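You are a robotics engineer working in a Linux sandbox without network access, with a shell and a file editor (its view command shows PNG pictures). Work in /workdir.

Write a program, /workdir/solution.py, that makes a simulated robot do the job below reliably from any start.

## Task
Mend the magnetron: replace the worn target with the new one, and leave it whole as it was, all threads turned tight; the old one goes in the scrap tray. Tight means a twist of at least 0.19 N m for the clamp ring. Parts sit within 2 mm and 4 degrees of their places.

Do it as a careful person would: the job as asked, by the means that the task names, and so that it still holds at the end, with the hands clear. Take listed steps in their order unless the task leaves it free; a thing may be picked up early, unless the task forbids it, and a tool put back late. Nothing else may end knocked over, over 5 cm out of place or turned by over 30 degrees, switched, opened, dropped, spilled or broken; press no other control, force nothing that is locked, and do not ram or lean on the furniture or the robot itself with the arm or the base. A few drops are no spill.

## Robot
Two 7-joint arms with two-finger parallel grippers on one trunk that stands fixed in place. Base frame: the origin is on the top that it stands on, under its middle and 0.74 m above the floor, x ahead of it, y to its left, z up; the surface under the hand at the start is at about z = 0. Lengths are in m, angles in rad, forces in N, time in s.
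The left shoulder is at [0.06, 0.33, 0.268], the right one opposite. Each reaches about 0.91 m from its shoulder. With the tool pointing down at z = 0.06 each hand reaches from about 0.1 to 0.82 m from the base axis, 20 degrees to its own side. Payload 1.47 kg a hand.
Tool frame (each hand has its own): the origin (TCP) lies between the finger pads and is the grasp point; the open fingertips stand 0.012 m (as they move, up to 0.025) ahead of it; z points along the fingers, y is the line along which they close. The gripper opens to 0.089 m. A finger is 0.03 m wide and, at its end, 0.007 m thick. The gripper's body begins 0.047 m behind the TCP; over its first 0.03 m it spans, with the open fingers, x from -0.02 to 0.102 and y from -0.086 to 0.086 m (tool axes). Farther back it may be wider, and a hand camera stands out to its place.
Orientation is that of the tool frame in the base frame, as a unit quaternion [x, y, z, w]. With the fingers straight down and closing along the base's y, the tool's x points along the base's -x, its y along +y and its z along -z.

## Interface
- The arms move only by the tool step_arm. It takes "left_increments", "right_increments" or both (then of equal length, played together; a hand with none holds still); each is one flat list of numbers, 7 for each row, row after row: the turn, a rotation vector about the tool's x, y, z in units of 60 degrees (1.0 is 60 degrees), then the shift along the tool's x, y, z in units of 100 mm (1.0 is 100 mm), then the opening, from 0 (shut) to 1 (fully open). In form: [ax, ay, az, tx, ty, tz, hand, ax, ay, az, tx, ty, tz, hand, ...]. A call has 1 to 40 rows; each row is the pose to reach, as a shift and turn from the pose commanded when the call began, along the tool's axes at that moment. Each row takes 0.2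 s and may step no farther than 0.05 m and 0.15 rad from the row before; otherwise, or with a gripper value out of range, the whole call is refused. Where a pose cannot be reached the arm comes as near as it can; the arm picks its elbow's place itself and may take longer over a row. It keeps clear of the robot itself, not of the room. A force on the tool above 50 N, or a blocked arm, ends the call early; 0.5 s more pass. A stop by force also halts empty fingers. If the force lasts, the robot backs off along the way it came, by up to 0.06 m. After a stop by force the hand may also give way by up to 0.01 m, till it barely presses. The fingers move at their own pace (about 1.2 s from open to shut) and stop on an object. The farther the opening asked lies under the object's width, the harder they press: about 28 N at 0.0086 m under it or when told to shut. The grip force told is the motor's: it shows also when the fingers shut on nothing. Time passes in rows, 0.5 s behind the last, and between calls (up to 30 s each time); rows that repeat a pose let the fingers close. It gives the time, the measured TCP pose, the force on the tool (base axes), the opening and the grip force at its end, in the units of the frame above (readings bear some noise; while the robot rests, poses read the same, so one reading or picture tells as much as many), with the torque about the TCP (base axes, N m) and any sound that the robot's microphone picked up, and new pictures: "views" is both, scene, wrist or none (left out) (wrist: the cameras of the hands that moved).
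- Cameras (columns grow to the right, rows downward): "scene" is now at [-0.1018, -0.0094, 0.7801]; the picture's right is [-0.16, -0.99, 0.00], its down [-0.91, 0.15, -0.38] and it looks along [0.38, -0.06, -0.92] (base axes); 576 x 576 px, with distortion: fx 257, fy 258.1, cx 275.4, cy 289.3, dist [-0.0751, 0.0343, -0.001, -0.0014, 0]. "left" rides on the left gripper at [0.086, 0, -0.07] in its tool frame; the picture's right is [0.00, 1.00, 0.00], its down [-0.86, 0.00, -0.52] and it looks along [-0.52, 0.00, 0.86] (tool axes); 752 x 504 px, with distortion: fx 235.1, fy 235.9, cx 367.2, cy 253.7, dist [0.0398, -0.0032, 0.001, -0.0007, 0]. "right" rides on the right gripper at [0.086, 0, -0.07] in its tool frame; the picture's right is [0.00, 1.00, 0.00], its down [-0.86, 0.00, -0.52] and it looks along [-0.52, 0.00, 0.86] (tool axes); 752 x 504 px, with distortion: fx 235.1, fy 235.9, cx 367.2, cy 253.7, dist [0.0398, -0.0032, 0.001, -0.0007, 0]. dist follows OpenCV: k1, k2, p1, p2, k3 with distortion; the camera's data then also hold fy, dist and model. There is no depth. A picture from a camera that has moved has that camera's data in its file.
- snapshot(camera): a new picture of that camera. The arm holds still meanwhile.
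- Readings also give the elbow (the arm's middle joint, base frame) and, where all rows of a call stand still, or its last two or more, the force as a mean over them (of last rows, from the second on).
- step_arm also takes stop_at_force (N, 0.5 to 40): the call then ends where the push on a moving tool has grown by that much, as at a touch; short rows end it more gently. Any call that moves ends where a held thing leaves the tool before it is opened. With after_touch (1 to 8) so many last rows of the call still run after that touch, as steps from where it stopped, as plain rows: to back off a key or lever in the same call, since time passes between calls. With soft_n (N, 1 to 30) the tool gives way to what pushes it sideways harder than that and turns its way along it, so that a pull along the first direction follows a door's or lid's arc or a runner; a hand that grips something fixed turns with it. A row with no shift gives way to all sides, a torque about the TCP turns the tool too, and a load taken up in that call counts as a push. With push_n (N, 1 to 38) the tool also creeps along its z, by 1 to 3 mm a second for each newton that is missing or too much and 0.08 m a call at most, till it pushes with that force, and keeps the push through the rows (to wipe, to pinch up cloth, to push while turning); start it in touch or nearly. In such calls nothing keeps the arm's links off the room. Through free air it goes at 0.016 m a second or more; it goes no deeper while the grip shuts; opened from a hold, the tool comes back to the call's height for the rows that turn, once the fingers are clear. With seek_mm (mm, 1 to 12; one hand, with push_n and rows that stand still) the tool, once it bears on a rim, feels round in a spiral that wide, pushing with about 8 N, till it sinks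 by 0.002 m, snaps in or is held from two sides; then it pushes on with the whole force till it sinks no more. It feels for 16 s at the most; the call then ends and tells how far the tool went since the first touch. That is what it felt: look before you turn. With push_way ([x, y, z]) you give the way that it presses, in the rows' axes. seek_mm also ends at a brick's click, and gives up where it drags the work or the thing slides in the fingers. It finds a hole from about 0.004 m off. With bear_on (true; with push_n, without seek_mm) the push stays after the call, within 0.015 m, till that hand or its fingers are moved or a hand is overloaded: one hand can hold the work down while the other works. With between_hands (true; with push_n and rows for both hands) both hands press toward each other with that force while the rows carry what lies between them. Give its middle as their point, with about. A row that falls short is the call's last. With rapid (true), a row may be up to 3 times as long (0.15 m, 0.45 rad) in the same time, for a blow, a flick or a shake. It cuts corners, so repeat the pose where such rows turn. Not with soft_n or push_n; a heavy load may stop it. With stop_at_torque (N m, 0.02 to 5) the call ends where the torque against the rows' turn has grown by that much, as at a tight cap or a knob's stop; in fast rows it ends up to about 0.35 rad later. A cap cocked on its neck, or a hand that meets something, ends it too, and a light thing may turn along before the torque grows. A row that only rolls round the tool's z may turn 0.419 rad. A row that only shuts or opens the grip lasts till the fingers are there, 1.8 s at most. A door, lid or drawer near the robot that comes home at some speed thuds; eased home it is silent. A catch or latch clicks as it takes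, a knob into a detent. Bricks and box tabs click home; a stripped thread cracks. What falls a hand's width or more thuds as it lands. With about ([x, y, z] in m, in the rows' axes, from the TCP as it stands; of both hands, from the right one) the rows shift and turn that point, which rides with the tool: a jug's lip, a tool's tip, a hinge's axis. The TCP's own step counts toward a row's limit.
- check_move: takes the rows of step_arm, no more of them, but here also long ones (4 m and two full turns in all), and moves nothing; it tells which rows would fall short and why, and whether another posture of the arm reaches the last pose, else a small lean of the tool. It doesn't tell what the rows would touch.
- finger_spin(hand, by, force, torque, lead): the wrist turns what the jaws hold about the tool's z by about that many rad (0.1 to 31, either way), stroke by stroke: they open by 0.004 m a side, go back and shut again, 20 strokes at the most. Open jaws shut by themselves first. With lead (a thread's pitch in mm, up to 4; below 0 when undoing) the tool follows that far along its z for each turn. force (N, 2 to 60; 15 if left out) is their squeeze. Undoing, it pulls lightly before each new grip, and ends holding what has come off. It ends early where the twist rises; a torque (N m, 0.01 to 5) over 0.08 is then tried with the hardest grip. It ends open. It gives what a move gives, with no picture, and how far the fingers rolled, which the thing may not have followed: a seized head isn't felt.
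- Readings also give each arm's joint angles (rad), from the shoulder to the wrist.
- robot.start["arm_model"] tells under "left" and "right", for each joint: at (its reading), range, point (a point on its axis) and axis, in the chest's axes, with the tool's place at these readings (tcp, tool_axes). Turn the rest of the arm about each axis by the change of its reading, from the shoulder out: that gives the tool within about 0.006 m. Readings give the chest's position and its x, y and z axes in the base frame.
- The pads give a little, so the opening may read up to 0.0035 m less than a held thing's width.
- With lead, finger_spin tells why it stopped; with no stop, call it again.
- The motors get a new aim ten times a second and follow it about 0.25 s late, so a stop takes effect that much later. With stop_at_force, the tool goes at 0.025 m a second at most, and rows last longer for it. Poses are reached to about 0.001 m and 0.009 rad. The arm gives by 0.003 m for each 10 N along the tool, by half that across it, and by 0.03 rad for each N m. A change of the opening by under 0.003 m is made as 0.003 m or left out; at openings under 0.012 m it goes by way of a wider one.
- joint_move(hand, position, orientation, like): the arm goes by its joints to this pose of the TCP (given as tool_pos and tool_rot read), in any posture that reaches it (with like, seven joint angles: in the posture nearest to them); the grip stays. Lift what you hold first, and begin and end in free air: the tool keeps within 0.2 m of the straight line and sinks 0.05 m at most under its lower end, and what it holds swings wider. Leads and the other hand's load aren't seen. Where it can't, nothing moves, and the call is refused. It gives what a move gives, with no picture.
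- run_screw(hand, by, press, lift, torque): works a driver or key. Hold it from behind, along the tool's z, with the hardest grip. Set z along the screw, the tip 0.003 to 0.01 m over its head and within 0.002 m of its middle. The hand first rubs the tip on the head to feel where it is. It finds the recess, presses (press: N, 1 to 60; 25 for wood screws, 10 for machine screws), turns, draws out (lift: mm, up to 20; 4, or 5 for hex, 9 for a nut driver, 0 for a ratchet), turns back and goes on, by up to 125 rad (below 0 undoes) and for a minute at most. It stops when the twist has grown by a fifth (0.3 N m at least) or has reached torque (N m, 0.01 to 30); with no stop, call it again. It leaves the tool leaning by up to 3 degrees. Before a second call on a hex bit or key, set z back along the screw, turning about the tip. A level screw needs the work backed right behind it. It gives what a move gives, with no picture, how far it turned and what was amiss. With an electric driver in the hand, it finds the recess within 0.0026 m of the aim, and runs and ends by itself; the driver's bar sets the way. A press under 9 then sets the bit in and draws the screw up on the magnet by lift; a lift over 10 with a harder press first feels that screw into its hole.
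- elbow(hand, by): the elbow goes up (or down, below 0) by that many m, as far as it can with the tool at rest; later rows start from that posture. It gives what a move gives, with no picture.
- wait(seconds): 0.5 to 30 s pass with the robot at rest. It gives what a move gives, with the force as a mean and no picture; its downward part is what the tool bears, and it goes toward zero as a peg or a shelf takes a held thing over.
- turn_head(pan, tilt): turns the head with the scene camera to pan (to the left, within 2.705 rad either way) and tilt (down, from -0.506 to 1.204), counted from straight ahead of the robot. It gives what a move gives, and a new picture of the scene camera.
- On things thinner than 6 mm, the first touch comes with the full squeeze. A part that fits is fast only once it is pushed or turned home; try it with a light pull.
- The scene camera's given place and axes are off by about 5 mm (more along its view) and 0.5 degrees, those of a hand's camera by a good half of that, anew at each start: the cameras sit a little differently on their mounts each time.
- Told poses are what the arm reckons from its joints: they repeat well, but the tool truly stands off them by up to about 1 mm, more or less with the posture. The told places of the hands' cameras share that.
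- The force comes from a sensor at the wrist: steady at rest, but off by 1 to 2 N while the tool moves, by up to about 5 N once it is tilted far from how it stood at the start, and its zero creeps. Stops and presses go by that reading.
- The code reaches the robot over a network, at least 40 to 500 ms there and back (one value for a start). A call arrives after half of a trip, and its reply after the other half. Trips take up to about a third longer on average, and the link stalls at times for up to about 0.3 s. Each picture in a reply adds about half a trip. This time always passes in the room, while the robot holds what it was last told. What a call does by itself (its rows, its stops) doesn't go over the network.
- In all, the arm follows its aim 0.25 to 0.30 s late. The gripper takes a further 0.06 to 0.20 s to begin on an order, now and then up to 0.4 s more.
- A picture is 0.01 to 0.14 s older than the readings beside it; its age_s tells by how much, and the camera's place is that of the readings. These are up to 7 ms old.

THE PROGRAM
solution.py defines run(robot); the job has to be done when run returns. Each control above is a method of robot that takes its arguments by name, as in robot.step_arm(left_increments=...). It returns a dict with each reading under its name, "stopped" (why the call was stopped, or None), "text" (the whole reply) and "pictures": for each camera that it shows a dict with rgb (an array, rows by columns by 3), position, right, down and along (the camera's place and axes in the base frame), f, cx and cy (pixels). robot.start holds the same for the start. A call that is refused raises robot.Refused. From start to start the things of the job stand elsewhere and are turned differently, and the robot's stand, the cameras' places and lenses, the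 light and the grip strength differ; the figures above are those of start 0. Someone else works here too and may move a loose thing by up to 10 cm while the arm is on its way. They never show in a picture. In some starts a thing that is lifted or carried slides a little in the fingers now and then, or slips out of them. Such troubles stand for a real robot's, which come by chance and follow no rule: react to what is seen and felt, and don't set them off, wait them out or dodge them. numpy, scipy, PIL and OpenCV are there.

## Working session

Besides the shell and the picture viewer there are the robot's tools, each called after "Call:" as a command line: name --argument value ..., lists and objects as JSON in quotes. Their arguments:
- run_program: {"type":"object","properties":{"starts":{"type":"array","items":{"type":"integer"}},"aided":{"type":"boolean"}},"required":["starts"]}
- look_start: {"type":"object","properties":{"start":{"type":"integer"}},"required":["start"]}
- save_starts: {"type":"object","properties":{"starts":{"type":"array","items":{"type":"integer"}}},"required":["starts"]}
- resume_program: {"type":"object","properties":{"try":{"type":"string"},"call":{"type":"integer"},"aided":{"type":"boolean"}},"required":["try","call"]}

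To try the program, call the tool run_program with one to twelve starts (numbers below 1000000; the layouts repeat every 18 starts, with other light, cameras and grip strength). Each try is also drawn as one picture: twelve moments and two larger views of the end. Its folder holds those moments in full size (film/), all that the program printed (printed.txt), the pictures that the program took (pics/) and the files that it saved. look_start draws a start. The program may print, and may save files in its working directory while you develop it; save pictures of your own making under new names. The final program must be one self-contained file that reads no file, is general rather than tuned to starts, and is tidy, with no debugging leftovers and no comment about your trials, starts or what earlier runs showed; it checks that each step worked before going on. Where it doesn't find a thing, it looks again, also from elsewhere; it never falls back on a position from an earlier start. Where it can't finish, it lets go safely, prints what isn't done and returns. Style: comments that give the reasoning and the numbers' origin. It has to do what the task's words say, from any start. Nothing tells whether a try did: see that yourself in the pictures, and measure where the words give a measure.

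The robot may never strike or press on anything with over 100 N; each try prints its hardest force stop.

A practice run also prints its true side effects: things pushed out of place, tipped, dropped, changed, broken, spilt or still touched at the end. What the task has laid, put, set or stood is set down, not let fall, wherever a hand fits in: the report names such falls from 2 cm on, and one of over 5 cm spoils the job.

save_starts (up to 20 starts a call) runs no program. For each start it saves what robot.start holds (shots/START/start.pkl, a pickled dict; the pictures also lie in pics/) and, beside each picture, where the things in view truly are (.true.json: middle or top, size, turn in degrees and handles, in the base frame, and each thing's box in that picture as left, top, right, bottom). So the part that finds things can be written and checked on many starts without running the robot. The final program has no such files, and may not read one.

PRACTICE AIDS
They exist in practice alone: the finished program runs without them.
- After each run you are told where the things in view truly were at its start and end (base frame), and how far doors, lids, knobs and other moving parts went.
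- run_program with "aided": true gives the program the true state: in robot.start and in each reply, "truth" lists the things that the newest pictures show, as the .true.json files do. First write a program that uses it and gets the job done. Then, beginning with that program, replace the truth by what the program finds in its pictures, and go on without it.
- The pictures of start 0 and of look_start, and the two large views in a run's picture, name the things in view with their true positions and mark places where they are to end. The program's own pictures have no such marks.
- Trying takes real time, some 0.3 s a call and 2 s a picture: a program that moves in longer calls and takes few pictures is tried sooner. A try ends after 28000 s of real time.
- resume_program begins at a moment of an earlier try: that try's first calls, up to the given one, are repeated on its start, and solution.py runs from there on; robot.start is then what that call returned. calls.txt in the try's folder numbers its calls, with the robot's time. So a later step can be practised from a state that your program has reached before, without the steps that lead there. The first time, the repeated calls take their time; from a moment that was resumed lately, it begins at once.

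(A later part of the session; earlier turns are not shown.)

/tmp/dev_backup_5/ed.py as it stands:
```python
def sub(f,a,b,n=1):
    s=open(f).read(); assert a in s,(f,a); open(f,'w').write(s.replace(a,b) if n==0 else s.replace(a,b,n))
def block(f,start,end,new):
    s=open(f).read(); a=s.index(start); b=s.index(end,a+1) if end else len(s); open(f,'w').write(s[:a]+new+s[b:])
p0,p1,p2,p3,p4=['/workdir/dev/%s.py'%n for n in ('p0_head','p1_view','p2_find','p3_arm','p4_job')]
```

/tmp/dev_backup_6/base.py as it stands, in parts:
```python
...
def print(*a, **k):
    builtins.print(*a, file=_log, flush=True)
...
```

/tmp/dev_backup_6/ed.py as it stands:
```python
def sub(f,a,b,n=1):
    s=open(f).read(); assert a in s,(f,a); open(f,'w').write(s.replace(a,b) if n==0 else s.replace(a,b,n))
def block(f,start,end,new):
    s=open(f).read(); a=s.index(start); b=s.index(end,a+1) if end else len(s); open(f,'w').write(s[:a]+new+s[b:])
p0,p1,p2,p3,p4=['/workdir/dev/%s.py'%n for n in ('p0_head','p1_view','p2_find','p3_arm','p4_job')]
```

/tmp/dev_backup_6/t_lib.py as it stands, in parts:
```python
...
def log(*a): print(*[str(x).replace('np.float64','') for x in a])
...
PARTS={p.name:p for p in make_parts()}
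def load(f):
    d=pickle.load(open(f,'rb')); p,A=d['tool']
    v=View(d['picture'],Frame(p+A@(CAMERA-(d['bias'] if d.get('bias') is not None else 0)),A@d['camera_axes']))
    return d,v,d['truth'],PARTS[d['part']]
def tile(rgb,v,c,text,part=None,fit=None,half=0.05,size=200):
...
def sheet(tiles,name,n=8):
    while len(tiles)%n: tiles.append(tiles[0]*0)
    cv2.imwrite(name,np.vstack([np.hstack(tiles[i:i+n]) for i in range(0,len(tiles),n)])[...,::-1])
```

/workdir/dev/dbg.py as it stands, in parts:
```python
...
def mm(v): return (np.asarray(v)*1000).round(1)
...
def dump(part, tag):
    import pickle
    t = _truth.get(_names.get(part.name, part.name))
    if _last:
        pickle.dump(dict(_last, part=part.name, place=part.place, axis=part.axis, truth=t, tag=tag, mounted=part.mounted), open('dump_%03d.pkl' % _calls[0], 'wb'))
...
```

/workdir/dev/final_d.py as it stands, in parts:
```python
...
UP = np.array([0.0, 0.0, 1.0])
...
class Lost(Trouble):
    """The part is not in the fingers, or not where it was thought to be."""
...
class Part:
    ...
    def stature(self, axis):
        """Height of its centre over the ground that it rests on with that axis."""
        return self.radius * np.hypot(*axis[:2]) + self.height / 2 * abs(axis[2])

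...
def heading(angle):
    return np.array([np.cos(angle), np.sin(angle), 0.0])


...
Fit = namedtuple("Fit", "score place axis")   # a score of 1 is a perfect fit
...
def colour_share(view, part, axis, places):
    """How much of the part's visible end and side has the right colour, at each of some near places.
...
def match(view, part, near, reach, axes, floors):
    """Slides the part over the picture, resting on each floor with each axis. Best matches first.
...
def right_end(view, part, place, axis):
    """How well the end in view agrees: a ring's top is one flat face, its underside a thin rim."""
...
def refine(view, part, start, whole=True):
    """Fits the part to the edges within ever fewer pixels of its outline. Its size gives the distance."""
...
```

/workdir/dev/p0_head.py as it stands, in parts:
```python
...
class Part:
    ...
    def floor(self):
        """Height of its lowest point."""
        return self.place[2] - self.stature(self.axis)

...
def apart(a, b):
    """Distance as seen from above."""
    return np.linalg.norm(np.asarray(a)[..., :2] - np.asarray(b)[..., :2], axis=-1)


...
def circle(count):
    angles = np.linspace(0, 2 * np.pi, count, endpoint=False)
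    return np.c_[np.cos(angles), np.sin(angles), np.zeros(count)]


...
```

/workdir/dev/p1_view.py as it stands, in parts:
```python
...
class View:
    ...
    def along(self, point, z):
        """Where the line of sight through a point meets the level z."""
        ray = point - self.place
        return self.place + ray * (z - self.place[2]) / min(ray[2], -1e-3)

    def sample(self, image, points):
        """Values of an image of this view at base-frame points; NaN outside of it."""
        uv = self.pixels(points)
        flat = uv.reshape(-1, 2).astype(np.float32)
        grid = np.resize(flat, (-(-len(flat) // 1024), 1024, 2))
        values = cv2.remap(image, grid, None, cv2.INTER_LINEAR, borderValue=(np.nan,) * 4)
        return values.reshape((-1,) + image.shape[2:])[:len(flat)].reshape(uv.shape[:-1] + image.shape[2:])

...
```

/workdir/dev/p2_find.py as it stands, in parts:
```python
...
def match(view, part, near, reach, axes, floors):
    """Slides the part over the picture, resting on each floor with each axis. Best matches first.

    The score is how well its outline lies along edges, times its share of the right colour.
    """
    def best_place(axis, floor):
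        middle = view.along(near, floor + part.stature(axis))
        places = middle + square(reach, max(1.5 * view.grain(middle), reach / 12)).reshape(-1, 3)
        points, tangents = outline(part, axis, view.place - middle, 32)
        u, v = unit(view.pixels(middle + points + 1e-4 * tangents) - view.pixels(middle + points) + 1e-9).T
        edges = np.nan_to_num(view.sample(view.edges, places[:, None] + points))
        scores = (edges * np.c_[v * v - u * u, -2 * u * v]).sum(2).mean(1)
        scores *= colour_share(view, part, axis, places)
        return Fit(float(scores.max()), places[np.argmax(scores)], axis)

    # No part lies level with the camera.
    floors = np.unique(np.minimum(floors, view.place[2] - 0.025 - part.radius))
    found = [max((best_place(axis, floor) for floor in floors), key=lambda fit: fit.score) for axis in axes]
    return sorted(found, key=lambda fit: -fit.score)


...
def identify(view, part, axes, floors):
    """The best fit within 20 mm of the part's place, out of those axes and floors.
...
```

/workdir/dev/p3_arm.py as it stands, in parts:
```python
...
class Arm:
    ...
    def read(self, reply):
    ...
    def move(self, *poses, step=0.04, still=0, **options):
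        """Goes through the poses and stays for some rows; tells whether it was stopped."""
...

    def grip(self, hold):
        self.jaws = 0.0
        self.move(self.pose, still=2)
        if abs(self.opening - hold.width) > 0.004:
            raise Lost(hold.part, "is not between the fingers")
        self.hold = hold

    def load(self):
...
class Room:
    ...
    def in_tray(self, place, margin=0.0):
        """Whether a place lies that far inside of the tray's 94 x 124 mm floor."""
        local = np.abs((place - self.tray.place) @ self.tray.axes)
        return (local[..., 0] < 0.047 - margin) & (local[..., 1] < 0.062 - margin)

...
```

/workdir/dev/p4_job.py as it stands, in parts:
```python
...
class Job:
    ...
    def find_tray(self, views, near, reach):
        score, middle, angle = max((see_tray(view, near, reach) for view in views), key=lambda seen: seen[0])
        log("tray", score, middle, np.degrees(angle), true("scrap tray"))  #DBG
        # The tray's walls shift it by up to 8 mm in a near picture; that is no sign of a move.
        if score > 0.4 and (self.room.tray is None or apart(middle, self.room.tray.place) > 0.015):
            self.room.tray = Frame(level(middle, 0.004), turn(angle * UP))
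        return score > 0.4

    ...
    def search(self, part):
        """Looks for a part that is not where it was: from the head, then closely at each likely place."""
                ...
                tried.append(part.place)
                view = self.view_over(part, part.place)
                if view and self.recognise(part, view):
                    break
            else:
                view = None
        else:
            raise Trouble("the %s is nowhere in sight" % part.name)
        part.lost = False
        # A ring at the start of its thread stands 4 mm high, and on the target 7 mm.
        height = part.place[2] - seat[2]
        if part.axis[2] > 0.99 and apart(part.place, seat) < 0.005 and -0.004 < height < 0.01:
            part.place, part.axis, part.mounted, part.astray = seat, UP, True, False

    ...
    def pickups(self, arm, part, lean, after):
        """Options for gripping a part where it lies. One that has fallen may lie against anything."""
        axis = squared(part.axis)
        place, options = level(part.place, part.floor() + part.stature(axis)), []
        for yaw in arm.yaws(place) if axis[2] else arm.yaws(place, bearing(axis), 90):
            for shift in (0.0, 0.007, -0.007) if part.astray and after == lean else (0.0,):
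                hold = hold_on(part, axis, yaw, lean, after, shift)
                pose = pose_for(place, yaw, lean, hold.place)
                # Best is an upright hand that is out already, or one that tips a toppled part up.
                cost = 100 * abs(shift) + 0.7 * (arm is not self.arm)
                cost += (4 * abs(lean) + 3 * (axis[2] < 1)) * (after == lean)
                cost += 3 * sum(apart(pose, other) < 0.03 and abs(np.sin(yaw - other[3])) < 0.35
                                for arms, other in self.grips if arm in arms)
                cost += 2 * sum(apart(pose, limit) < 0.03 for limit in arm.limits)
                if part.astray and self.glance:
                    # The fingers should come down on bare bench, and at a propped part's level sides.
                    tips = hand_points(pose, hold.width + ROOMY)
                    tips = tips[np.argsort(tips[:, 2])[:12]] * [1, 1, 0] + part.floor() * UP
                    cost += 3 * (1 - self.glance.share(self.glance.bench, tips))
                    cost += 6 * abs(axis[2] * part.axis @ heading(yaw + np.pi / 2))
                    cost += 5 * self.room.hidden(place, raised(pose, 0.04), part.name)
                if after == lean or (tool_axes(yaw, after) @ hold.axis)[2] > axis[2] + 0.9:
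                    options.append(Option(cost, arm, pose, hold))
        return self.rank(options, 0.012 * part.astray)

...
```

```bash
cd /workdir && grep -nE -B1 "sight shield 0\.[0-9]+ \[(19[0-9]|20[0-9]|21[0-9])\.[0-9 ]+ *-[2-4][0-9]" runs/041_start7010/log.txt | grep -E "#|sight" | cut -c1-130 | head -40; cat dev/t_lib.py; cat dev/t_eval.py; ls runs/041_start7010 | head -80 | tr '\n' ' '
```

```text
564-      #461 t=861.1 l [219.8 -43.9 104.9] e [ 0.2  0.  -0.1] yaw -30 tilt [-0.1  0. ] F [0.2 0.5 1.9] Tz -0.01 op 0.0888 0.0 {'
565:   sight shield 0.43 [207.8 -34.3  38.2] tilt 69 to -155 TRUE@0 [0.21, -0.031, 0.036] yaw 124.0 tilt 148
593-      #485 t=934.7 l [206.8 -33.  104.9] e [-0.5 -0.3 -0.1] yaw -30 tilt [-0.2 -0.2] F [-0.3  1.3  2. ] Tz -0.01 op 0.0888 0.1
594:   sight shield 0.35 [197.  -38.9  29.3] tilt 94 to 77 TRUE@0 [0.21, -0.031, 0.036] yaw 124.0 tilt 148
921-      #783 t=1384.8 l [219.9 -43.4 104.6] e [ 0.3  0.5 -0.4] yaw -30 tilt [ 0.2 -0.2] F [-0.7  1.3  1.6] Tz 0.01 op 0.0888 0.0
922:   sight shield 0.39 [207.  -34.6  37.7] tilt 113 to 25 TRUE@0 [0.21, -0.031, 0.036] yaw 124.0 tilt 148
1099-      #951 t=1610.5 l [195.7 -34.2 109.2] e [-0.2  0.4  0.2] yaw -30 tilt [-0.1  0.1] F [-0.7  0.5  1.8] Tz 0.02 op 0.0888 0.
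1100:   sight shield 0.41 [198.3 -41.3  36.7] tilt 138 to -176 TRUE@0 [0.21, -0.031, 0.036] yaw 124.0 tilt 148
1212-      #1049 t=1830.8 l [219.7 -43.2 105.1] e [0.1 0.7 0.1] yaw -30 tilt [-0.3 -0.2] F [-1.4  1.   2.4] Tz 0.02 op 0.0888 0.0 
1213:   sight shield 0.29 [207.  -28.8  31.9] tilt 95 to -141 TRUE@0 [0.21, -0.031, 0.036] yaw 124.0 tilt 148
1296-      #1123 t=2019.2 l [194.5 -34.5 109.2] e [0.3 0.1 0.2] yaw -30 tilt [ 0.2 -0.1] F [-1.1  0.9  2.6] Tz 0.02 op 0.0888 0.1 
1297:   sight shield 0.42 [199.8 -42.4  38.4] tilt 139 to -174 TRUE@0 [0.21, -0.031, 0.036] yaw 124.0 tilt 148
1457-      #1267 t=2298.1 l [219.9 -43.8 105. ] e [ 0.3  0.1 -0. ] yaw -30 tilt [-0.1 -0.1] F [-1.5  1.3  2. ] Tz 0.04 op 0.0888 0
1458:   sight shield 0.40 [207.5 -34.3  38.6] tilt 113 to 24 TRUE@0 [0.21, -0.031, 0.036] yaw 124.0 tilt 148
1685-      #1469 t=2695.4 l [219.8 -44.3 105.7] e [ 0.2 -0.4  0.7] yaw -30 tilt [-0.2 -0.2] F [-2.2  1.2  2. ] Tz 0.06 op 0.0888 0
1686:   sight shield 0.36 [210.5 -33.6  37.4] tilt 73 to -162 TRUE@0 [0.21, -0.031, 0.036] yaw 124.0 tilt 148
1895-      #1653 t=3084.6 l [219.4 -44.4 105.3] e [-0.2 -0.5  0.3] yaw -30 tilt [ 0.2 -0.1] F [-1.8  1.4  1.8] Tz 0.04 op 0.0888 0
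1896:   sight shield 0.34 [212.3 -32.2  36.6] tilt 100 to 16 TRUE@0 [0.21, -0.031, 0.036] yaw 124.0 tilt 148
2012-      #1761 t=3252.1 l [193.5 -33.6 108.8] e [-0.7  1.  -0.2] yaw -30 tilt [ 0.2 -0.3] F [-0.9  1.4  2.1] Tz 0.05 op 0.0888 0
2013:   sight shield 0.47 [199.3 -41.9  37.9] tilt 139 to -175 TRUE@0 [0.21, -0.031, 0.036] yaw 124.0 tilt 148
2175-      #1907 t=3554.9 l [220.  -43.6 104.5] e [ 0.4  0.3 -0.5] yaw -30 tilt [0.1 0.1] F [-0.8  0.7  1.1] Tz 0.04 op 0.0888 0.1
2176:   sight shield 0.32 [207.4 -28.8  32.9] tilt 96 to -141 TRUE@0 [0.21, -0.031, 0.036] yaw 124.0 tilt 148
2212-      #1939 t=3645.4 l [194.5 -33.6 108.8] e [ 0.3  1.  -0.2] yaw -30 tilt [ 0.1 -0.1] F [-0.3  1.2  1.1] Tz 0.05 op 0.0888 0
2213:   sight shield 0.35 [207.  -33.2  33.1] tilt 156 to 115 TRUE@0 [0.21, -0.031, 0.036] yaw 124.0 tilt 148
2386-      #2091 t=4001.1 l [219.6 -44.5 105.8] e [ 0.  -0.6  0.8] yaw -30 tilt [0.1 0.1] F [0.2 0.6 1.5] Tz 0.05 op 0.0888 0.0 {'
2387:   sight shield 0.34 [208.1 -28.7  33.9] tilt 99 to -141 TRUE@0 [0.21, -0.031, 0.036] yaw 124.0 tilt 148
2601-      #2280 t=4402.2 l [219.5 -43.9 104.9] e [-0.1  0.  -0.1] yaw -30 tilt [-0.1 -0.1] F [0.4 0.4 1.3] Tz 0.05 op 0.0888 0.1 
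2602:   sight shield 0.35 [205.4 -27.   30.8] tilt 97 to -140 TRUE@0 [0.21, -0.031, 0.036] yaw 124.0 tilt 148
2630-      #2304 t=4476.4 l [162.  -15.4 109.4] e [ 0.3 -0.1  0.4] yaw -30 tilt [-0.3  0.2] F [0.  0.  1.2] Tz 0.05 op 0.0888 0.1 
2631:   sight shield 0.38 [191.5 -38.2  45.2] tilt 115 to -91 TRUE@0 [0.21, -0.031, 0.036] yaw 124.0 tilt 148
2670-      #2337 t=4573.0 l [214.5 -60.2 104.6] e [-0.2  0.2 -0.4] yaw -30 tilt [ 0.1 -0. ] F [ 0.1 -0.4  1. ] Tz 0.04 op 0.0888 0
2671:   sight shield 0.35 [200.8 -42.8  37.4] tilt 137 to 179 TRUE@0 [0.21, -0.031, 0.036] yaw 124.0 tilt 148
import sys, glob, json, time, re, os, pickle, numpy as np, cv2
os.chdir('/tmp')
exec(open('/workdir/solution.py').read())
os.chdir('/workdir')
def log(*a): print(*[str(x).replace('np.float64','') for x in a])
def dump(*a): pass
def pic(f):
    d=json.load(open(f[:-4]+'.json')); d['rgb']=cv2.imread(f)[...,::-1].copy(); return d
PARTS={p.name:p for p in make_parts()}
def load(f):
    d=pickle.load(open(f,'rb')); p,A=d['tool']
    v=View(d['picture'],Frame(p+A@(CAMERA-(d['bias'] if d.get('bias') is not None else 0)),A@d['camera_axes']))
    return d,v,d['truth'],PARTS[d['part']]
def tile(rgb,v,c,text,part=None,fit=None,half=0.05,size=200):
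    u=v.pixels(np.array(c)); h=max(int(half/v.grain(np.array(c))),8); s=size/(2*h)
    img=cv2.copyMakeBorder(np.asarray(rgb),900,900,900,900,cv2.BORDER_CONSTANT)
    x,y=int(u[0]),int(u[1])
    im=cv2.resize(img[y+900-h:y+900+h,x+900-h:x+900+h],(size,size),interpolation=cv2.INTER_CUBIC)
    if fit:
      for q in v.pixels(fit.place+outline(part,fit.axis,v.place-fit.place,48)[0]):
        cv2.circle(im,tuple(((q+0.5-[x-h,y-h])*s).astype(int).tolist()),1,(0,255,255),-1)
    cv2.putText(im,text,(2,12),0,0.4,(255,255,0),1)
    return im
def sheet(tiles,name,n=8):
    while len(tiles)%n: tiles.append(tiles[0]*0)
    cv2.imwrite(name,np.vstack([np.hstack(tiles[i:i+n]) for i in range(0,len(tiles),n)])[...,::-1])
exec(open('/workdir/dev/t_lib.py').read())
from multiprocessing import Pool
cv2.setNumThreads(1)
def one(f):
    d,v,t,part=load(f)
    if d['tag']=='measure' or not t: return None
    part=replace(part,place=d['place'],axis=d['axis']); floor=part.floor(); axes,floors=[part.axis],[floor-0.01,floor,floor+0.01]
    if d['tag']=='astray':
        axes+=stances(part,24,propped=True); floors=[floor,0,0.012]
    t0=time.time(); fit=identify(v,part,axes,floors); dt=time.time()-t0
    c=np.array(t['centre']); tilt=np.degrees(np.arccos(np.clip(fit.axis[2],-1,1))); tt=t['tilt']
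    if not part.hole: tilt,tt=min(tilt,180-tilt),min(tt,180-tt)
    return dict(f=f,part=part.name,tag=d['tag'],there=np.linalg.norm(d['place']-c)<0.03,far=np.linalg.norm(fit.place-c)>0.05,score=fit.score,err=apart(v.along(fit.place,c[2]),c),dtilt=abs(tilt-tt),tt=tt,dt=dt,fit=tuple(fit))
fs=sorted(f for a in sys.argv[1:] for f in glob.glob(a+'/dump_*.pkl'))
with Pool(2) as P: R=[r for r in P.map(one,fs,4) if r]
pickle.dump(R,open('/tmp/eval.pkl','wb'))
for n in PARTS:
    for tag in ('sight','astray'):
        pos=[r for r in R if r['part']==n and r['tag']==tag and r['there']]; neg=[r for r in R if r['part']==n and r['tag']==tag and not r['there'] and r['far']]
        print(n,tag,len(pos),'low',np.sort([r['score'] for r in pos])[:8].round(2),'wrong',sum(r['err']>0.005 or r['dtilt']>15 for r in pos),'| neg',len(neg),np.sort([r['score'] for r in neg])[::-1][:14].round(2),'time %.1f'%np.mean([r['dt'] for r in pos] or [0]))
calls.txt dump_030.pkl dump_032.pkl dump_053.pkl dump_067.pkl dump_076.pkl dump_1003.pkl dump_1017.pkl dump_1049.pkl dump_1057.pkl dump_1093.pkl dump_1105.pkl dump_1123.pkl dump_1135.pkl dump_1171.pkl dump_1179.pkl dump_1229.pkl dump_1241.pkl dump_1267.pkl dump_1275.pkl dump_1347.pkl dump_1363.pkl dump_1375.pkl dump_1399.pkl dump_1417.pkl dump_1435.pkl dump_1443.pkl dump_1469.pkl dump_1477.pkl dump_1493.pkl dump_150.pkl dump_1501.pkl dump_1517.pkl dump_1589.pkl dump_159.pkl dump_1597.pkl dump_161.pkl dump_1613.pkl dump_1625.pkl dump_1653.pkl dump_1661.pkl dump_174.pkl dump_1745.pkl dump_1761.pkl dump_1769.pkl dump_1785.pkl dump_1807.pkl dump_183.pkl dump_185.pkl dump_1861.pkl dump_1875.pkl dump_1907.pkl dump_1915.pkl dump_1939.pkl dump_1951.pkl dump_196.pkl dump_1997.pkl dump_2009.pkl dump_2025.pkl dump_2033.pkl dump_2049.pkl dump_2061.pkl dump_2091.pkl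 dump_2099.pkl dump_2123.pkl dump_219.pkl dump_2197.pkl dump_2206.pkl dump_2222.pkl dump_2230.pkl dump_2246.pkl dump_2254.pkl dump_2280.pkl dump_2288.pkl dump_2304.pkl dump_2312.pkl dump_2328.pkl dump_2337.pkl dump_2353.pkl dump_2361.pkl 
```

```bash
cd /workdir && cat > /tmp/t1.py <<'E'
exec(open('/workdir/dev/t_lib.py').read())
tiles=[]
for n in (461,485,783,951,2304,2337):
    d,v,t,part=load('runs/041_start7010/dump_%03d.pkl'%n)
    c=np.array(t['centre']); print(n,t)
    part=replace(part,place=c,axis=UP)
    # brute force at the true place
    best=[]
    for az in range(0,360,15):
        ax=UP*np.cos(np.radians(148))+heading(np.radians(az))*np.sin(np.radians(148))
        f=refine(v,part,match(v,part,c,0.006,[ax],[c[2]-part.stature(ax)])[0]); best.append(f)
    f=max(best,key=lambda f:f.score)
    print('  best',round(f.score,2),mm(f.place),f.axis,'colour',colour_share(v,part,f.axis,f.place[None]),'end',right_end(v,part,f.place,f.axis))
    tiles.append(tile(d['picture']['rgb'],v,c,str(n),part,f,half=0.07,size=300))
    tiles.append(tile((np.dstack([v.steel]*3)*255).astype(np.uint8),v,c,str(n),half=0.07,size=300))
sheet(tiles,'/tmp/s.png',4)
E
python3 /tmp/t1.py
```

```text
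461 {'name': 'ground shield', 'centre': [0.21, -0.031, 0.036], 'size': [0.058, 0.058, 0.05], 'yaw': 124.0, 'tilt': 148, 'foot_top_z': [-0.006, 0.078], 'call': 461}
  best 0.63 [211.1 -31.3  35.9] [-0.0081  0.5304 -0.8477] colour [0.7967] end 1.0
485 {'name': 'ground shield', 'centre': [0.21, -0.031, 0.036], 'size': [0.058, 0.058, 0.05], 'yaw': 124.0, 'tilt': 148, 'foot_top_z': [-0.006, 0.078], 'call': 485}
  best 0.56 [210.9 -31.   36. ] [-0.0068  0.5298 -0.8481] colour [0.7533] end 0.96875
783 {'name': 'ground shield', 'centre': [0.21, -0.031, 0.036], 'size': [0.058, 0.058, 0.05], 'yaw': 124.0, 'tilt': 148, 'foot_top_z': [-0.006, 0.078], 'call': 783}
  best 0.59 [211.5 -31.1  35.9] [-0.0022  0.5289 -0.8487] colour [0.7952] end 1.0
951 {'name': 'ground shield', 'centre': [0.21, -0.031, 0.036], 'size': [0.058, 0.058, 0.05], 'yaw': 124.0, 'tilt': 148, 'foot_top_z': [-0.006, 0.078], 'call': 951}
  best 0.53 [211.3 -31.3  36.1] [ 0.001   0.5236 -0.852 ] colour [0.7456] end 0.96875
2304 {'name': 'ground shield', 'centre': [0.21, -0.031, 0.036], 'size': [0.058, 0.058, 0.05], 'yaw': 124.0, 'tilt': 148, 'foot_top_z': [-0.006, 0.078], 'call': 2304}
  best 0.41 [211.4 -31.2  36.3] [ 0.0126  0.5225 -0.8526] colour [0.6081] end 1.0
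2337 {'name': 'ground shield', 'centre': [0.21, -0.031, 0.036], 'size': [0.058, 0.058, 0.05], 'yaw': 124.0, 'tilt': 148, 'foot_top_z': [-0.006, 0.078], 'call': 2337}
  best 0.55 [211.2 -31.2  35.6] [-0.0038  0.5259 -0.8505] colour [0.7364] end 1.0
```

View /tmp/s.png

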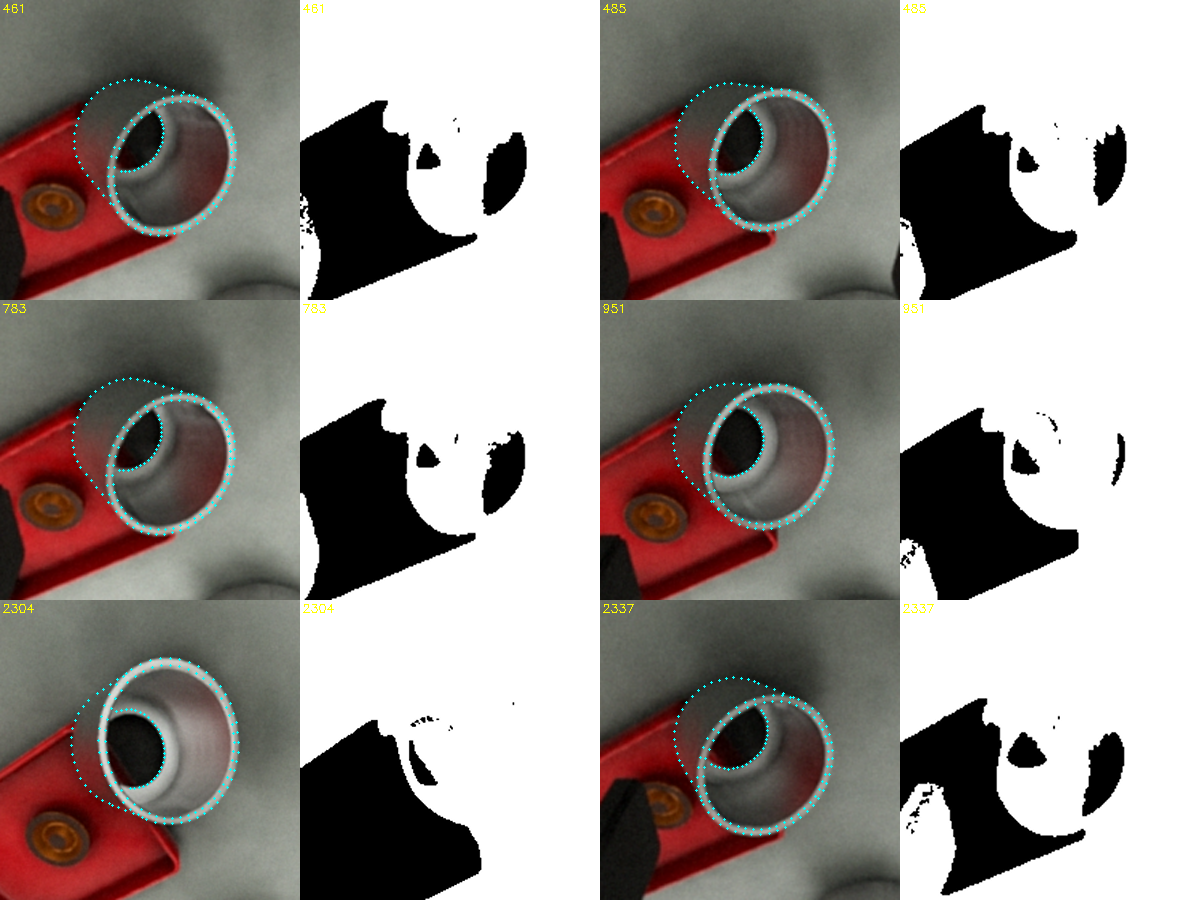

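```bash
cd /workdir && nproc && ls runs/*/dump_*.pkl | wc -l && cat > /tmp/idx.py <<'E'
import glob,pickle,numpy as np,collections
R=[]
for f in sorted(glob.glob('/workdir/runs/*/dump_*.pkl')):
    try: d=pickle.load(open(f,'rb'))
    except Exception as e: continue
    if d.get('tag')=='astray' and d.get('truth') and 'camera_axes' in d:
        t=d['truth']; R.append((f,d['part'],float(np.linalg.norm(d['place']-np.array(t['centre']))),t['tilt']))
pickle.dump(R,open('/tmp/idx.pkl','wb'))
c=collections.Counter((p,e<0.03, 12<t<78 or 102<t<168) for f,p,e,t in R); print(sorted(c.items()))
print(collections.Counter(f.split('/')[3][:3] for f,*_ in R))
E
time python3 /tmp/idx.py
```

```text
2
3247
[(('clamp ring', False, False), 9), (('clamp ring', False, True), 35), (('clamp ring', True, False), 310), (('clamp ring', True, True), 25), (('new target', True, False), 131), (('new target', True, True), 3), (('shield', False, False), 63), (('shield', False, True), 68), (('shield', True, False), 165), (('shield', True, True), 14), (('worn target', False, False), 82), (('worn target', False, True), 1), (('worn target', True, False), 174), (('worn target', True, True), 6)]
Counter({'041': 292, '023': 228, '024': 160, '022': 143, '030': 64, '029': 54, '026': 50, '038': 49, '034': 20, '021': 18, '025': 5, '033': 3})
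real	0m21.838s
user	0m1.190s
sys	0m2.640s
```

```bash
cd /workdir && sed -n '768p;740p;2659p' runs/041_start7010/log.txt | cut -c1-120; cat > /tmp/t2.py <<'E'
exec(open('/workdir/dev/t_lib.py').read())
import re
tiles=[]
for run in sorted(glob.glob('runs/0[34]*')):
    if not os.path.exists(run+'/log.txt'): continue
    L=open(run+'/log.txt').read().split('\n')
    for i,l in enumerate(L):
        m=re.match(r'   sight shield (\S+) \[(.*?)\] tilt (\S+) to (\S+) TRUE@\S+ \[(.*?)\]',l)
        if not m: continue
        sc=float(m[1]); p=np.array(m[2].split(),float)/1000; c=np.array(m[5].split(','),float)
        if sc>=0.44 and np.linalg.norm(p-c)>0.04:
            n=int(re.search(r'#(\d+)',L[i-1])[1]); f='%s/dump_%03d.pkl'%(run,n)
            if not os.path.exists(f): continue
            d,v,t,part=load(f); tl,az=np.radians(float(m[3])),np.radians(float(m[4]))
            print(run,n,sc,mm(p),m[3])
            tiles.append(tile(d['picture']['rgb'],v,p,'%s %d %.2f'%(run[5:8]+run[14:],n,sc),part,Fit(sc,p,UP*np.cos(tl)+heading(az)*np.sin(tl)),half=0.08,size=240))
sheet(tiles[:20],'/tmp/s.png',5)
E
python3 /tmp/t2.py; python3 -c "
import pickle,glob
f=sorted(glob.glob('/workdir/shots/*/start.pkl'))[0]; d=pickle.load(open(f,'rb')); print(d['arm_model']['left']['point'][:2], d['chest position'])"
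```

```text
      #620 t=1173.6 l [278.3 453.2 109. ] e [-0.1  0.5  0. ] yaw 30 tilt [0. 0.] F [-0.7  1.6  1.7] Tz 0.01 op 0.0888 0.
      #645 t=1224.4 l [ 17.3 434.8 110.7] e [0.9 0.6 1.7] yaw -121 tilt [-14.  -23.5] F [-0.7  1.3  1.6] Tz 0.09 op 0.08
      #2328 t=4553.3 l [ 414.7 -106.1  109.2] e [0.1 0.2 0.2] yaw -180 tilt [-0.1 -0.2] F [-0.1  0.1  1.1] Tz 0.05 op 0.
runs/030_start43 78 0.72 [273.7 110.1  23.9] 180
runs/030_start43 87 0.77 [273.1 109.8  22.4] 178
runs/030_start43 89 0.74 [273.4 109.8  22.4] 179
runs/041_start7010 620 0.49 [268.3 461.   43.3] 88
runs/041_start7010 645 0.64 [ 21.9 427.6  36.5] 88
runs/041_start7010 1093 0.62 [ 246.1 -449.9   36.8] 67
runs/041_start7010 1613 0.5 [ 92.2 472.1  36.4] 67
runs/041_start7010 1625 0.44 [122.  317.3  42.4] 57
runs/041_start7010 2328 0.47 [ 420.7 -109.2   29.8] 97
[[0.06, 0.33, 0.0], [0.06, 0.33, 0.0]] [-0.0001, -0.0, 0.2679]
```

View /tmp/s.png

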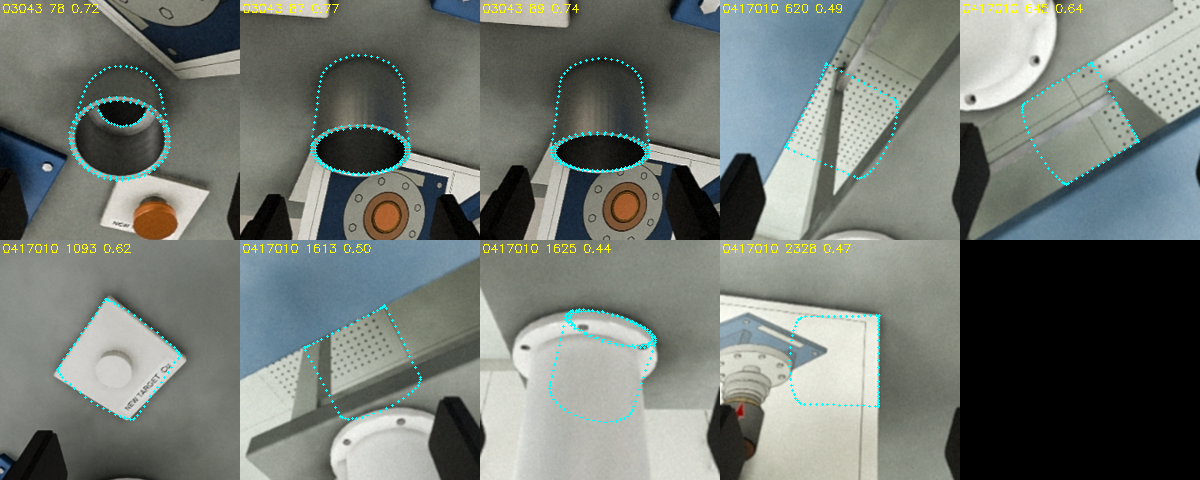

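```bash
cd /workdir && cp -r dev/p0_head.py dev/p1_view.py dev/p2_find.py dev/p3_arm.py dev/p4_job.py /tmp/ && python3 - <<'E'
exec(open('/workdir/dev/ed.py').read())
sub(p2,"""        middle = view.along(near, floor + part.stature(axis))
""","""        middle = view.along(near, min(floor + part.stature(axis), highest))
""")
sub(p2,"""    # No part lies level with the camera.
    floors = np.unique(np.minimum(floors, view.place[2] - 0.025 - part.radius))
    found""","""    # However a part lies, all of it is below the camera.
    highest = view.place[2] - 0.01 - np.hypot(part.radius, part.height / 2)
    found""")
sub(p1,"grid = np.resize(flat, (-(-len(flat) // 1024), 1024, 2))","grid = np.resize(flat, (len(flat) // 1024 + 1, 1024, 2))")
E
python3 dev/build.py && cat > /tmp/ev.py <<'E'
exec(open('/workdir/dev/t_lib.py').read())
from multiprocessing import Pool
cv2.setNumThreads(1)
def st(part,tilts,count=24):
    ends=[UP]+[UP*np.cos(t)+w*np.sin(t) for t,n in tilts for w in circle(n)]
    return ends+list(circle(count)[:count//2]) if not part.hole else ends+[-a for a in ends]+list(circle(count))
V={'A':[(0.35,6),(0.75,12),(1.15,16)],
   'B':[(t,round(24*np.sin(t))) for t in np.radians([15,30,45,60,75])]}
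def one(f):
    d,v,t,part=load(f)
    part=replace(part,place=d['place'],axis=d['axis']); floor=part.floor(); out={}
    c=np.array(t['centre'])
    for k,tilts in V.items():
        t0=time.time(); fit=identify(v,part,[part.axis]+st(part,tilts),[floor,0,0.012]); dt=time.time()-t0
        tilt=np.degrees(np.arccos(np.clip(fit.axis[2],-1,1))); tt=t['tilt']
        if not part.hole: tilt,tt=min(tilt,180-tilt),min(tt,180-tt)
        if abs(tt-90)<30: tilt,tt=abs(tilt-90),abs(tt-90)
        out[k]=dict(f=f,part=part.name,there=np.linalg.norm(d['place']-c)<0.03,far=np.linalg.norm(fit.place-c)>0.05,score=fit.score,err=apart(v.along(fit.place,c[2]),c),dtilt=abs(tilt-tt),tt=t['tilt'],dt=dt,sure=part.sure)
    return out
I=pickle.load(open('/tmp/idx.pkl','rb'))
rng=np.random.default_rng(0)
fs=[f for f,p,e,t in I if (12<t<78 or 102<t<168) or rng.random()<(0.6 if p=='shield' else 0.25)]
print(len(fs),flush=True)
with Pool(2) as P: R=P.map(one,fs,4)
pickle.dump(R,open('/tmp/ev.pkl','wb'))
for n in PARTS:
  for k in V:
    rs=[r[k] for r in R if r[k]['part']==n]
    pos=[r for r in rs if r['there']]; neg=[r for r in rs if not r['there'] and r['far']]
    print(n,k,len(pos),'missed',sum(r['score']<r['sure'] for r in pos),'wrong',sum(r['score']>=r['sure'] and (r['err']>0.005 or r['dtilt']>15) for r in pos),'| neg',len(neg),np.sort([r['score'] for r in neg])[::-1][:10].round(2),'time %.1f'%np.mean([r['dt'] for r in pos] or [0]))
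E
time python3 /tmp/ev.py
```

```text
449
Still running in the background as job /tmp/bash_jobs.1000/1275a2716090 (pid 7564).
```

```bash
cd /workdir && cat > /tmp/op.py <<'E'
import glob,re,collections,numpy as np
D=collections.defaultdict(list)
for f in sorted(glob.glob('/workdir/runs/0[234]*/log.txt')):
    L=open(f).read().split('\n'); prev=0; w=None
    for i,l in enumerate(L):
        m=re.search(r'plan .* width (\S+) True',l)
        if m: w=float(m[1])
        if l.startswith('=='): w=None; state=l
        m=re.search(r' op (\S+) (\S+) ',l)
        if m:
            g=float(m[2])
            if g>10 and prev<10 and w:
                D[w].append((round(1000*(float(m[1])-w),1),f.split('/')[3],i+1))
            prev=g
for w,v in sorted(D.items()):
    a=np.array([x[0] for x in v]); print(w,len(a),np.percentile(a,[0,5,50,95,100])); print('   ',[x for x in v if abs(x[0])>1.0][:30])
E
python3 /tmp/op.py
```

```text
0.018 23 [-0.5 -0.5 -0.5 -0.5 -0.3]
    []
0.0374 235 [-37.4   0.1   0.2   0.7   3.3]
    [(-37.4, '041_start7018', 220), (3.3, '041_start7019', 478)]
0.038 51 [-0.6 -0.5 -0.4  0.1  0.1]
    []
0.0478 815 [0.1 0.2 0.9 1.1 1.8]
    [(1.2, '026_start42', 311), (1.2, '026_start42', 333), (1.2, '026_start42', 343), (1.2, '026_start42', 353), (1.2, '026_start42', 363), (1.2, '026_start42', 373), (1.2, '026_start42', 378), (1.2, '026_start42', 388), (1.1, '026_start46', 398), (1.1, '026_start46', 419), (1.1, '026_start46', 424), (1.1, '026_start46', 429), (1.1, '026_start46', 434), (1.1, '026_start46', 454), (1.1, '026_start46', 459), (1.1, '026_start46', 464), (1.1, '026_start46', 469), (1.2, '026_start52', 270), (1.2, '026_start52', 291), (1.2, '026_start52', 301), (1.2, '026_start52', 311), (1.2, '026_start52', 321), (1.2, '026_start52', 331), (1.2, '026_start52',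 336), (1.2, '026_start52', 341), (1.2, '026_start52', 346), (1.2, '034_start2010', 281), (1.2, '034_start2010', 314), (1.2, '034_start2010', 319), (1.2, '034_start2010', 324)]
0.049 145 [-1.  -1.  -0.3 -0.1  1.2]
    [(1.2, '023_start25', 178)]
0.05 6 [-5.1   -4.125 -0.8   -0.475 -0.4  ]
    [(-5.1, '024_start31', 1856), (-1.2, '024_start31', 1891)]
0.058 119 [-17.5   -1.21  -0.4    0.1    0.1 ]
    [(-1.1, '024_start31', 1500), (-1.3, '026_start46', 491), (-1.2, '029_start45', 792), (-12.4, '030_start43', 504), (-15.2, '030_start43', 508), (-17.5, '030_start54', 435), (-1.2, '030_start64', 142), (-1.1, '034_start2003', 371), (-1.1, '034_start2008', 516), (-1.1, '038_start2008', 416), (-1.2, '038_start5014', 467), (-1.4, '038_start5034', 543), (-9.7, '041_start7012', 613), (-1.2, '041_start7012', 725), (-1.2, '041_start7012', 764), (-1.2, '041_start7012', 840), (-1.2, '041_start7012', 868), (-1.2, '041_start7015', 491)]
```

```bash
cd /workdir && python3 - <<'E'
exec(open('/workdir/dev/ed.py').read())
sub(p3,"""    def grip(self, hold):
        self.jaws = 0.0
        self.move(self.pose, still=2)
        if abs(self.opening - hold.width) > 0.004:
            raise Lost(hold.part, "is not between the fingers")
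""","""    def grip(self, hold):
        \"\"\"Shuts the fingers on a part. The tray's wall, pinched along with it, would add 3 mm.\"\"\"
        self.jaws = 0.0
        self.move(self.pose, still=2)
        if not -0.004 < self.opening - hold.width < 0.0025:
            raise Lost(hold.part, "doesn't fill the grip as it should")
""")
sub(p4,"""                    # The fingers should come down on bare bench, and at a propped part's level sides.
""","""                    # The fingers should come down on bare bench, not astride the tray's wall, and
                    # at a propped part's level sides.
""")
sub(p4,"""                    cost += 6 * abs(axis[2]""","""                    cost += 10 * np.mean(self.room.in_tray(tips) != self.room.in_tray(place))
                    cost += 6 * abs(axis[2]""")
sub(p4,"""        part.lost = False
        # A ring""","""        part.lost = False
        self.find_tray([view], part.place, 0.1)   # the part may have knocked it aside
        # A ring""")
E
grep -n "sight\b.*\|hold.width" dev/p3_arm.py | head; sed -n 305,335p runs/026_start42/log.txt | cut -c1-170; python3 - <<'E'
import glob,re,collections,numpy as np
# every grip on the ring, anywhere
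v=[]
for f in sorted(glob.glob('/workdir/runs/0[234]*/log.txt')):
    prev=0
    for i,l in enumerate(open(f)):
        m=re.search(r' op (\S+) (\S+) ',l)
        if m:
            g=float(m[2]); o=float(m[1])
            if g>10 and prev<10: v.append((o,f.split('/')[3],i+1))
            prev=g
o=np.array([x[0] for x in v])
print(len(o)); 
for lo,hi in ((0.036,0.044),(0.047,0.054),(0.056,0.07)):
    s=sorted(x for x in v if lo<x[0]<hi); print(len(s),s[-8:])
E
```

```text
194:            if self.hold and ("held thing" in stopped or self.opening < self.hold.width - 0.005):
260:        if not -0.004 < self.opening - hold.width < 0.0025:
367:        """The share of the hand camera's line of sight to a place that runs through other things."""
   sight clamp ring 0.86 [280.5  81.    8.5] tilt 1 to -122 TRUE@0 [0.28, 0.081, 0.009] yaw -30.0 tilt 0
      #253 t=484.7 r [279.3  81.3  45. ] e [-1.1  0.4 -0.6] yaw 60 tilt [-0.  -0.2] F [0.3 0.  0. ] Tz -0.02 op 0.066 0.0 {'stop_at_force': 6} J [ 0.12  0.97 -0.66  0.51]
      #254 t=485.5 r [280.5  81.1  46.4] e [0.1 0.2 0.8] yaw 60 tilt [ 0.1 -0.1] F [ 0.2 -0.2 -0.1] Tz -0.02 op 0.066 0.1 {'views': 'wrist'} J [ 0.12  0.97 -0.66  0.5 ]
   sight clamp ring 0.86 [280.9  81.2   9. ] tilt 1 to -114 TRUE@0 [0.28, 0.081, 0.009] yaw -30.0 tilt 0
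      #255 t=486.5 r [280.4  81.2  46.3] e [-0.2  0.6  0.7] yaw 60 tilt [0. 0.] F [0.4 0.1 0. ] Tz -0.02 op 0.066 0.1 {'stop_at_force': 6} J [ 0.12  0.97 -0.66  0.5 ]
      #256 t=488.1 r [280.5  81.   26. ] e [-0.1  0.4  0.1] yaw 60 tilt [0. 0.] F [ 0.3 -0.1  0.1] Tz -0.02 op 0.066 0.1 {'stop_at_force': 5} J [ 0.16  0.91 -0.72  0.54]
      #257 t=489.9 r [280.5  80.9  25.9] e [-0.1  0.3  0. ] yaw 60 tilt [0. 0.] F [ 0.2 -0.3  0.4] Tz -0.01 op 0.049 27.2  J [ 0.16  0.91 -0.72  0.54]
      #258 t=491.7 r [280.5  80.8  42.1] e [-0.1  0.2  0.2] yaw 60 tilt [0. 0.] F [ 0.1 -0.1 -0.8] Tz -0.01 op 0.049 27.3  J [ 0.13  0.96 -0.67  0.51] HELD clamp ring [-0
      check 3 [ 0.15   0.2    0.19  -0.524  0.   ] every row is in reach
      #260 t=495.1 r [149.6 200.1 190.6] e [-0.4  0.1  0.6] yaw -30 tilt [ 0. -0.] F [ 0.4  0.  -0.7] Tz -0.02 op 0.049 26.7  J [ 0.65  0.86 -0.31  2.14] HELD clamp ring 
      #261 t=496.5 r [149.4 199.4 158.8] e [-0.6 -0.6 -0.1] yaw -30 tilt [ 0. -0.] F [ 0.4  0.  -0.4] Tz 0.0 op 0.049 27.2  J [ 0.67  0.83 -0.35  2.17] HELD clamp ring [-
      #262 t=497.3 r [149.4 199.3 158.3] e [-0.6 -0.7 -0.6] yaw -30 tilt [0.  0.1] F [ 0.4  0.1 -0.3] Tz -0.01 op 0.049 27.5 {'views': 'wrist'} J [ 0.67  0.83 -0.35  2.17
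   measure clamp ring 0.94 [149.3 199.2 140.6] [-0.  -0.3] TRUE@0 [0.149, 0.199, 0.141] yaw -120.0 tilt 0
   hold [-0.   0.1 17.7] nominal [ 0.   0.  17.7]
      #263 t=498.3 r [149.2 200.  148.8] e [-0.9 -0.1 -0.1] yaw -30 tilt [0.  0.1] F [ 0.3 -0.1 -0.6] Tz -0.02 op 0.049 27.0  J [ 0.68  0.82 -0.36  2.18] HELD clamp ring 
      #264 t=500.8 r [150.5 199.8 141.4] e [ 0.4 -0.3  7.5] yaw -30 tilt [ 0. -0.] F [ 0.1  0.7 -0.4] Tz -0.01 op 0.049 27.0 {'stop_at_force': 3} J [ 0.69  0.8  -0.37  2.
      #265 t=501.8 r [150.5 199.8 141.4] e [ 0.4 -0.3  0.8] yaw -30 tilt [ 0. -0.] F [0.1 0.2 0.2] Tz 0.0 op 0.049 27.0  J [ 0.69  0.8  -0.37  2.18] HELD clamp ring [-0.5
      #266 t=502.8 r [150.5 199.8 141.4] e [ 0.4 -0.3  1.5] yaw -30 tilt [ 0. -0.] F [ 0.3 -0.8  2.6] Tz 0.0 op 0.049 27.1  J [ 0.69  0.8  -0.37  2.18] HELD clamp ring [-
   offered at [ 0.4 -0.3  3.5] TRUE@0 [0.15, 0.2, 0.124] yaw -120.0 tilt 0
      #267 t=519.5 r [150.5 198.9 140.7] e [ 0.4 -1.2  0.8] yaw -30 tilt [-0.5  0.7] F [0.6 5.  5.1] Tz 0.0 op 0.049 27.8 {'push_n': 5, 'seek_mm': 3} J [ 0.69  0.79 -0.35
      #268 t=520.5 r [150.5 199.  140.7] e [-0.2 -1.6  0. ] yaw -30 tilt [-0.5  0.5] F [0.5 2.1 6. ] Tz -0.01 op 0.049 26.7  J [ 0.69  0.79 -0.35  2.16] HELD clamp ring [
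   sought [ 0.4 -1.1  2.8] [0.5 2.1 6. ]
      #269 t=521.3 r [150.6 199.1 140.6] e [ 0.1  0.1 -0.1] yaw -30 tilt [-0.6  0.4] F [0.3 1.3 5. ] Tz -0.02 op 0.049 27.2 {'views': 'wrist'} J [ 0.7   0.78 -0.35  2.16]
   measure clamp ring 0.94 [150.3 199.2 123.4] [ 0. -0.] TRUE@0 [0.15, 0.2, 0.124] yaw -121.0 tilt 0
   hold [-0.1  0.1 17.2] nominal [ 0.   0.  17.7]
   gap [ 0.3 -0.8  3.2]
      #270 t=523.4 r [150.4 199.2 140.6] e [-0.1  0.2 -0.1] yaw -30 tilt [-0.6  0.5] F [ 0.4 -0.2  0.3] Tz -0.01 op 0.0619 0.1  J [ 0.7   0.78 -0.35  2.16]
      #271 t=525.3 r [151.5 198.1 138.2] e [ 1.5 -1.9 -3.3] yaw 20 tilt [-0.4 -0.4] F [ 0.3 -0.2  0.2] Tz -0.01 op 0.0619 0.1  J [ 0.6   0.91 -0.45  1.36]
      #272 t=527.0 r [150.5 199.6 140. ] e [ 0.5 -0.4 -1.5] yaw 20 tilt [ 0.2 -0.3] F [0.3 0.1 0.1] Tz -0.01 op 0.049 26.8  J [ 0.61  0.91 -0.45  1.36]
      #273 t=530.6 r [150.6 199.9 139. ] e [ 0.6 -0.1 -0.5] yaw -80 tilt [-0.3 -0.4] F [ 0.2 -0.1  0.3] Tz -0.02 op 0.049 27.7 {'stop_at_torque': 0.15} J [ 0.83  0.64 -0.
      #274 t=532.0 r [150.6 199.9 139. ] e [ 0.6 -0.1 -0.5] yaw -80 tilt [-0.3 -0.4] F [0.4 0.  0. ] Tz -0.01 op 0.0598 0.0  J [ 0.83  0.63 -0.27  2.99]
2944
315 [(0.0381, '038_start4004', 247), (0.0381, '038_start5006', 250), (0.0381, '038_start5012', 213), (0.0405, '030_start54', 435), (0.0407, '041_start7019', 478), (0.0421, '020_start7', 465), (0.0421, '020_start7', 651), (0.0428, '030_start43', 508)]
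2088 [(0.049, '034_start2010', 364), (0.0492, '030_start64', 114), (0.0492, '041_start7005', 149), (0.0493, '041_start7012', 653), (0.0496, '029_start41', 110), (0.0496, '041_start7002', 189), (0.0499, '023_start30', 253), (0.0502, '023_start25', 178)]
515 [(0.0581, '034_start2012', 54), (0.0581, '034_start2016', 49), (0.0581, '038_start5006', 49), (0.0581, '038_start5024', 49), (0.0581, '038_start5034', 49), (0.0581, '041_start7004', 49), (0.0581, '041_start7005', 54), (0.0581, '041_start7005', 558)]
```

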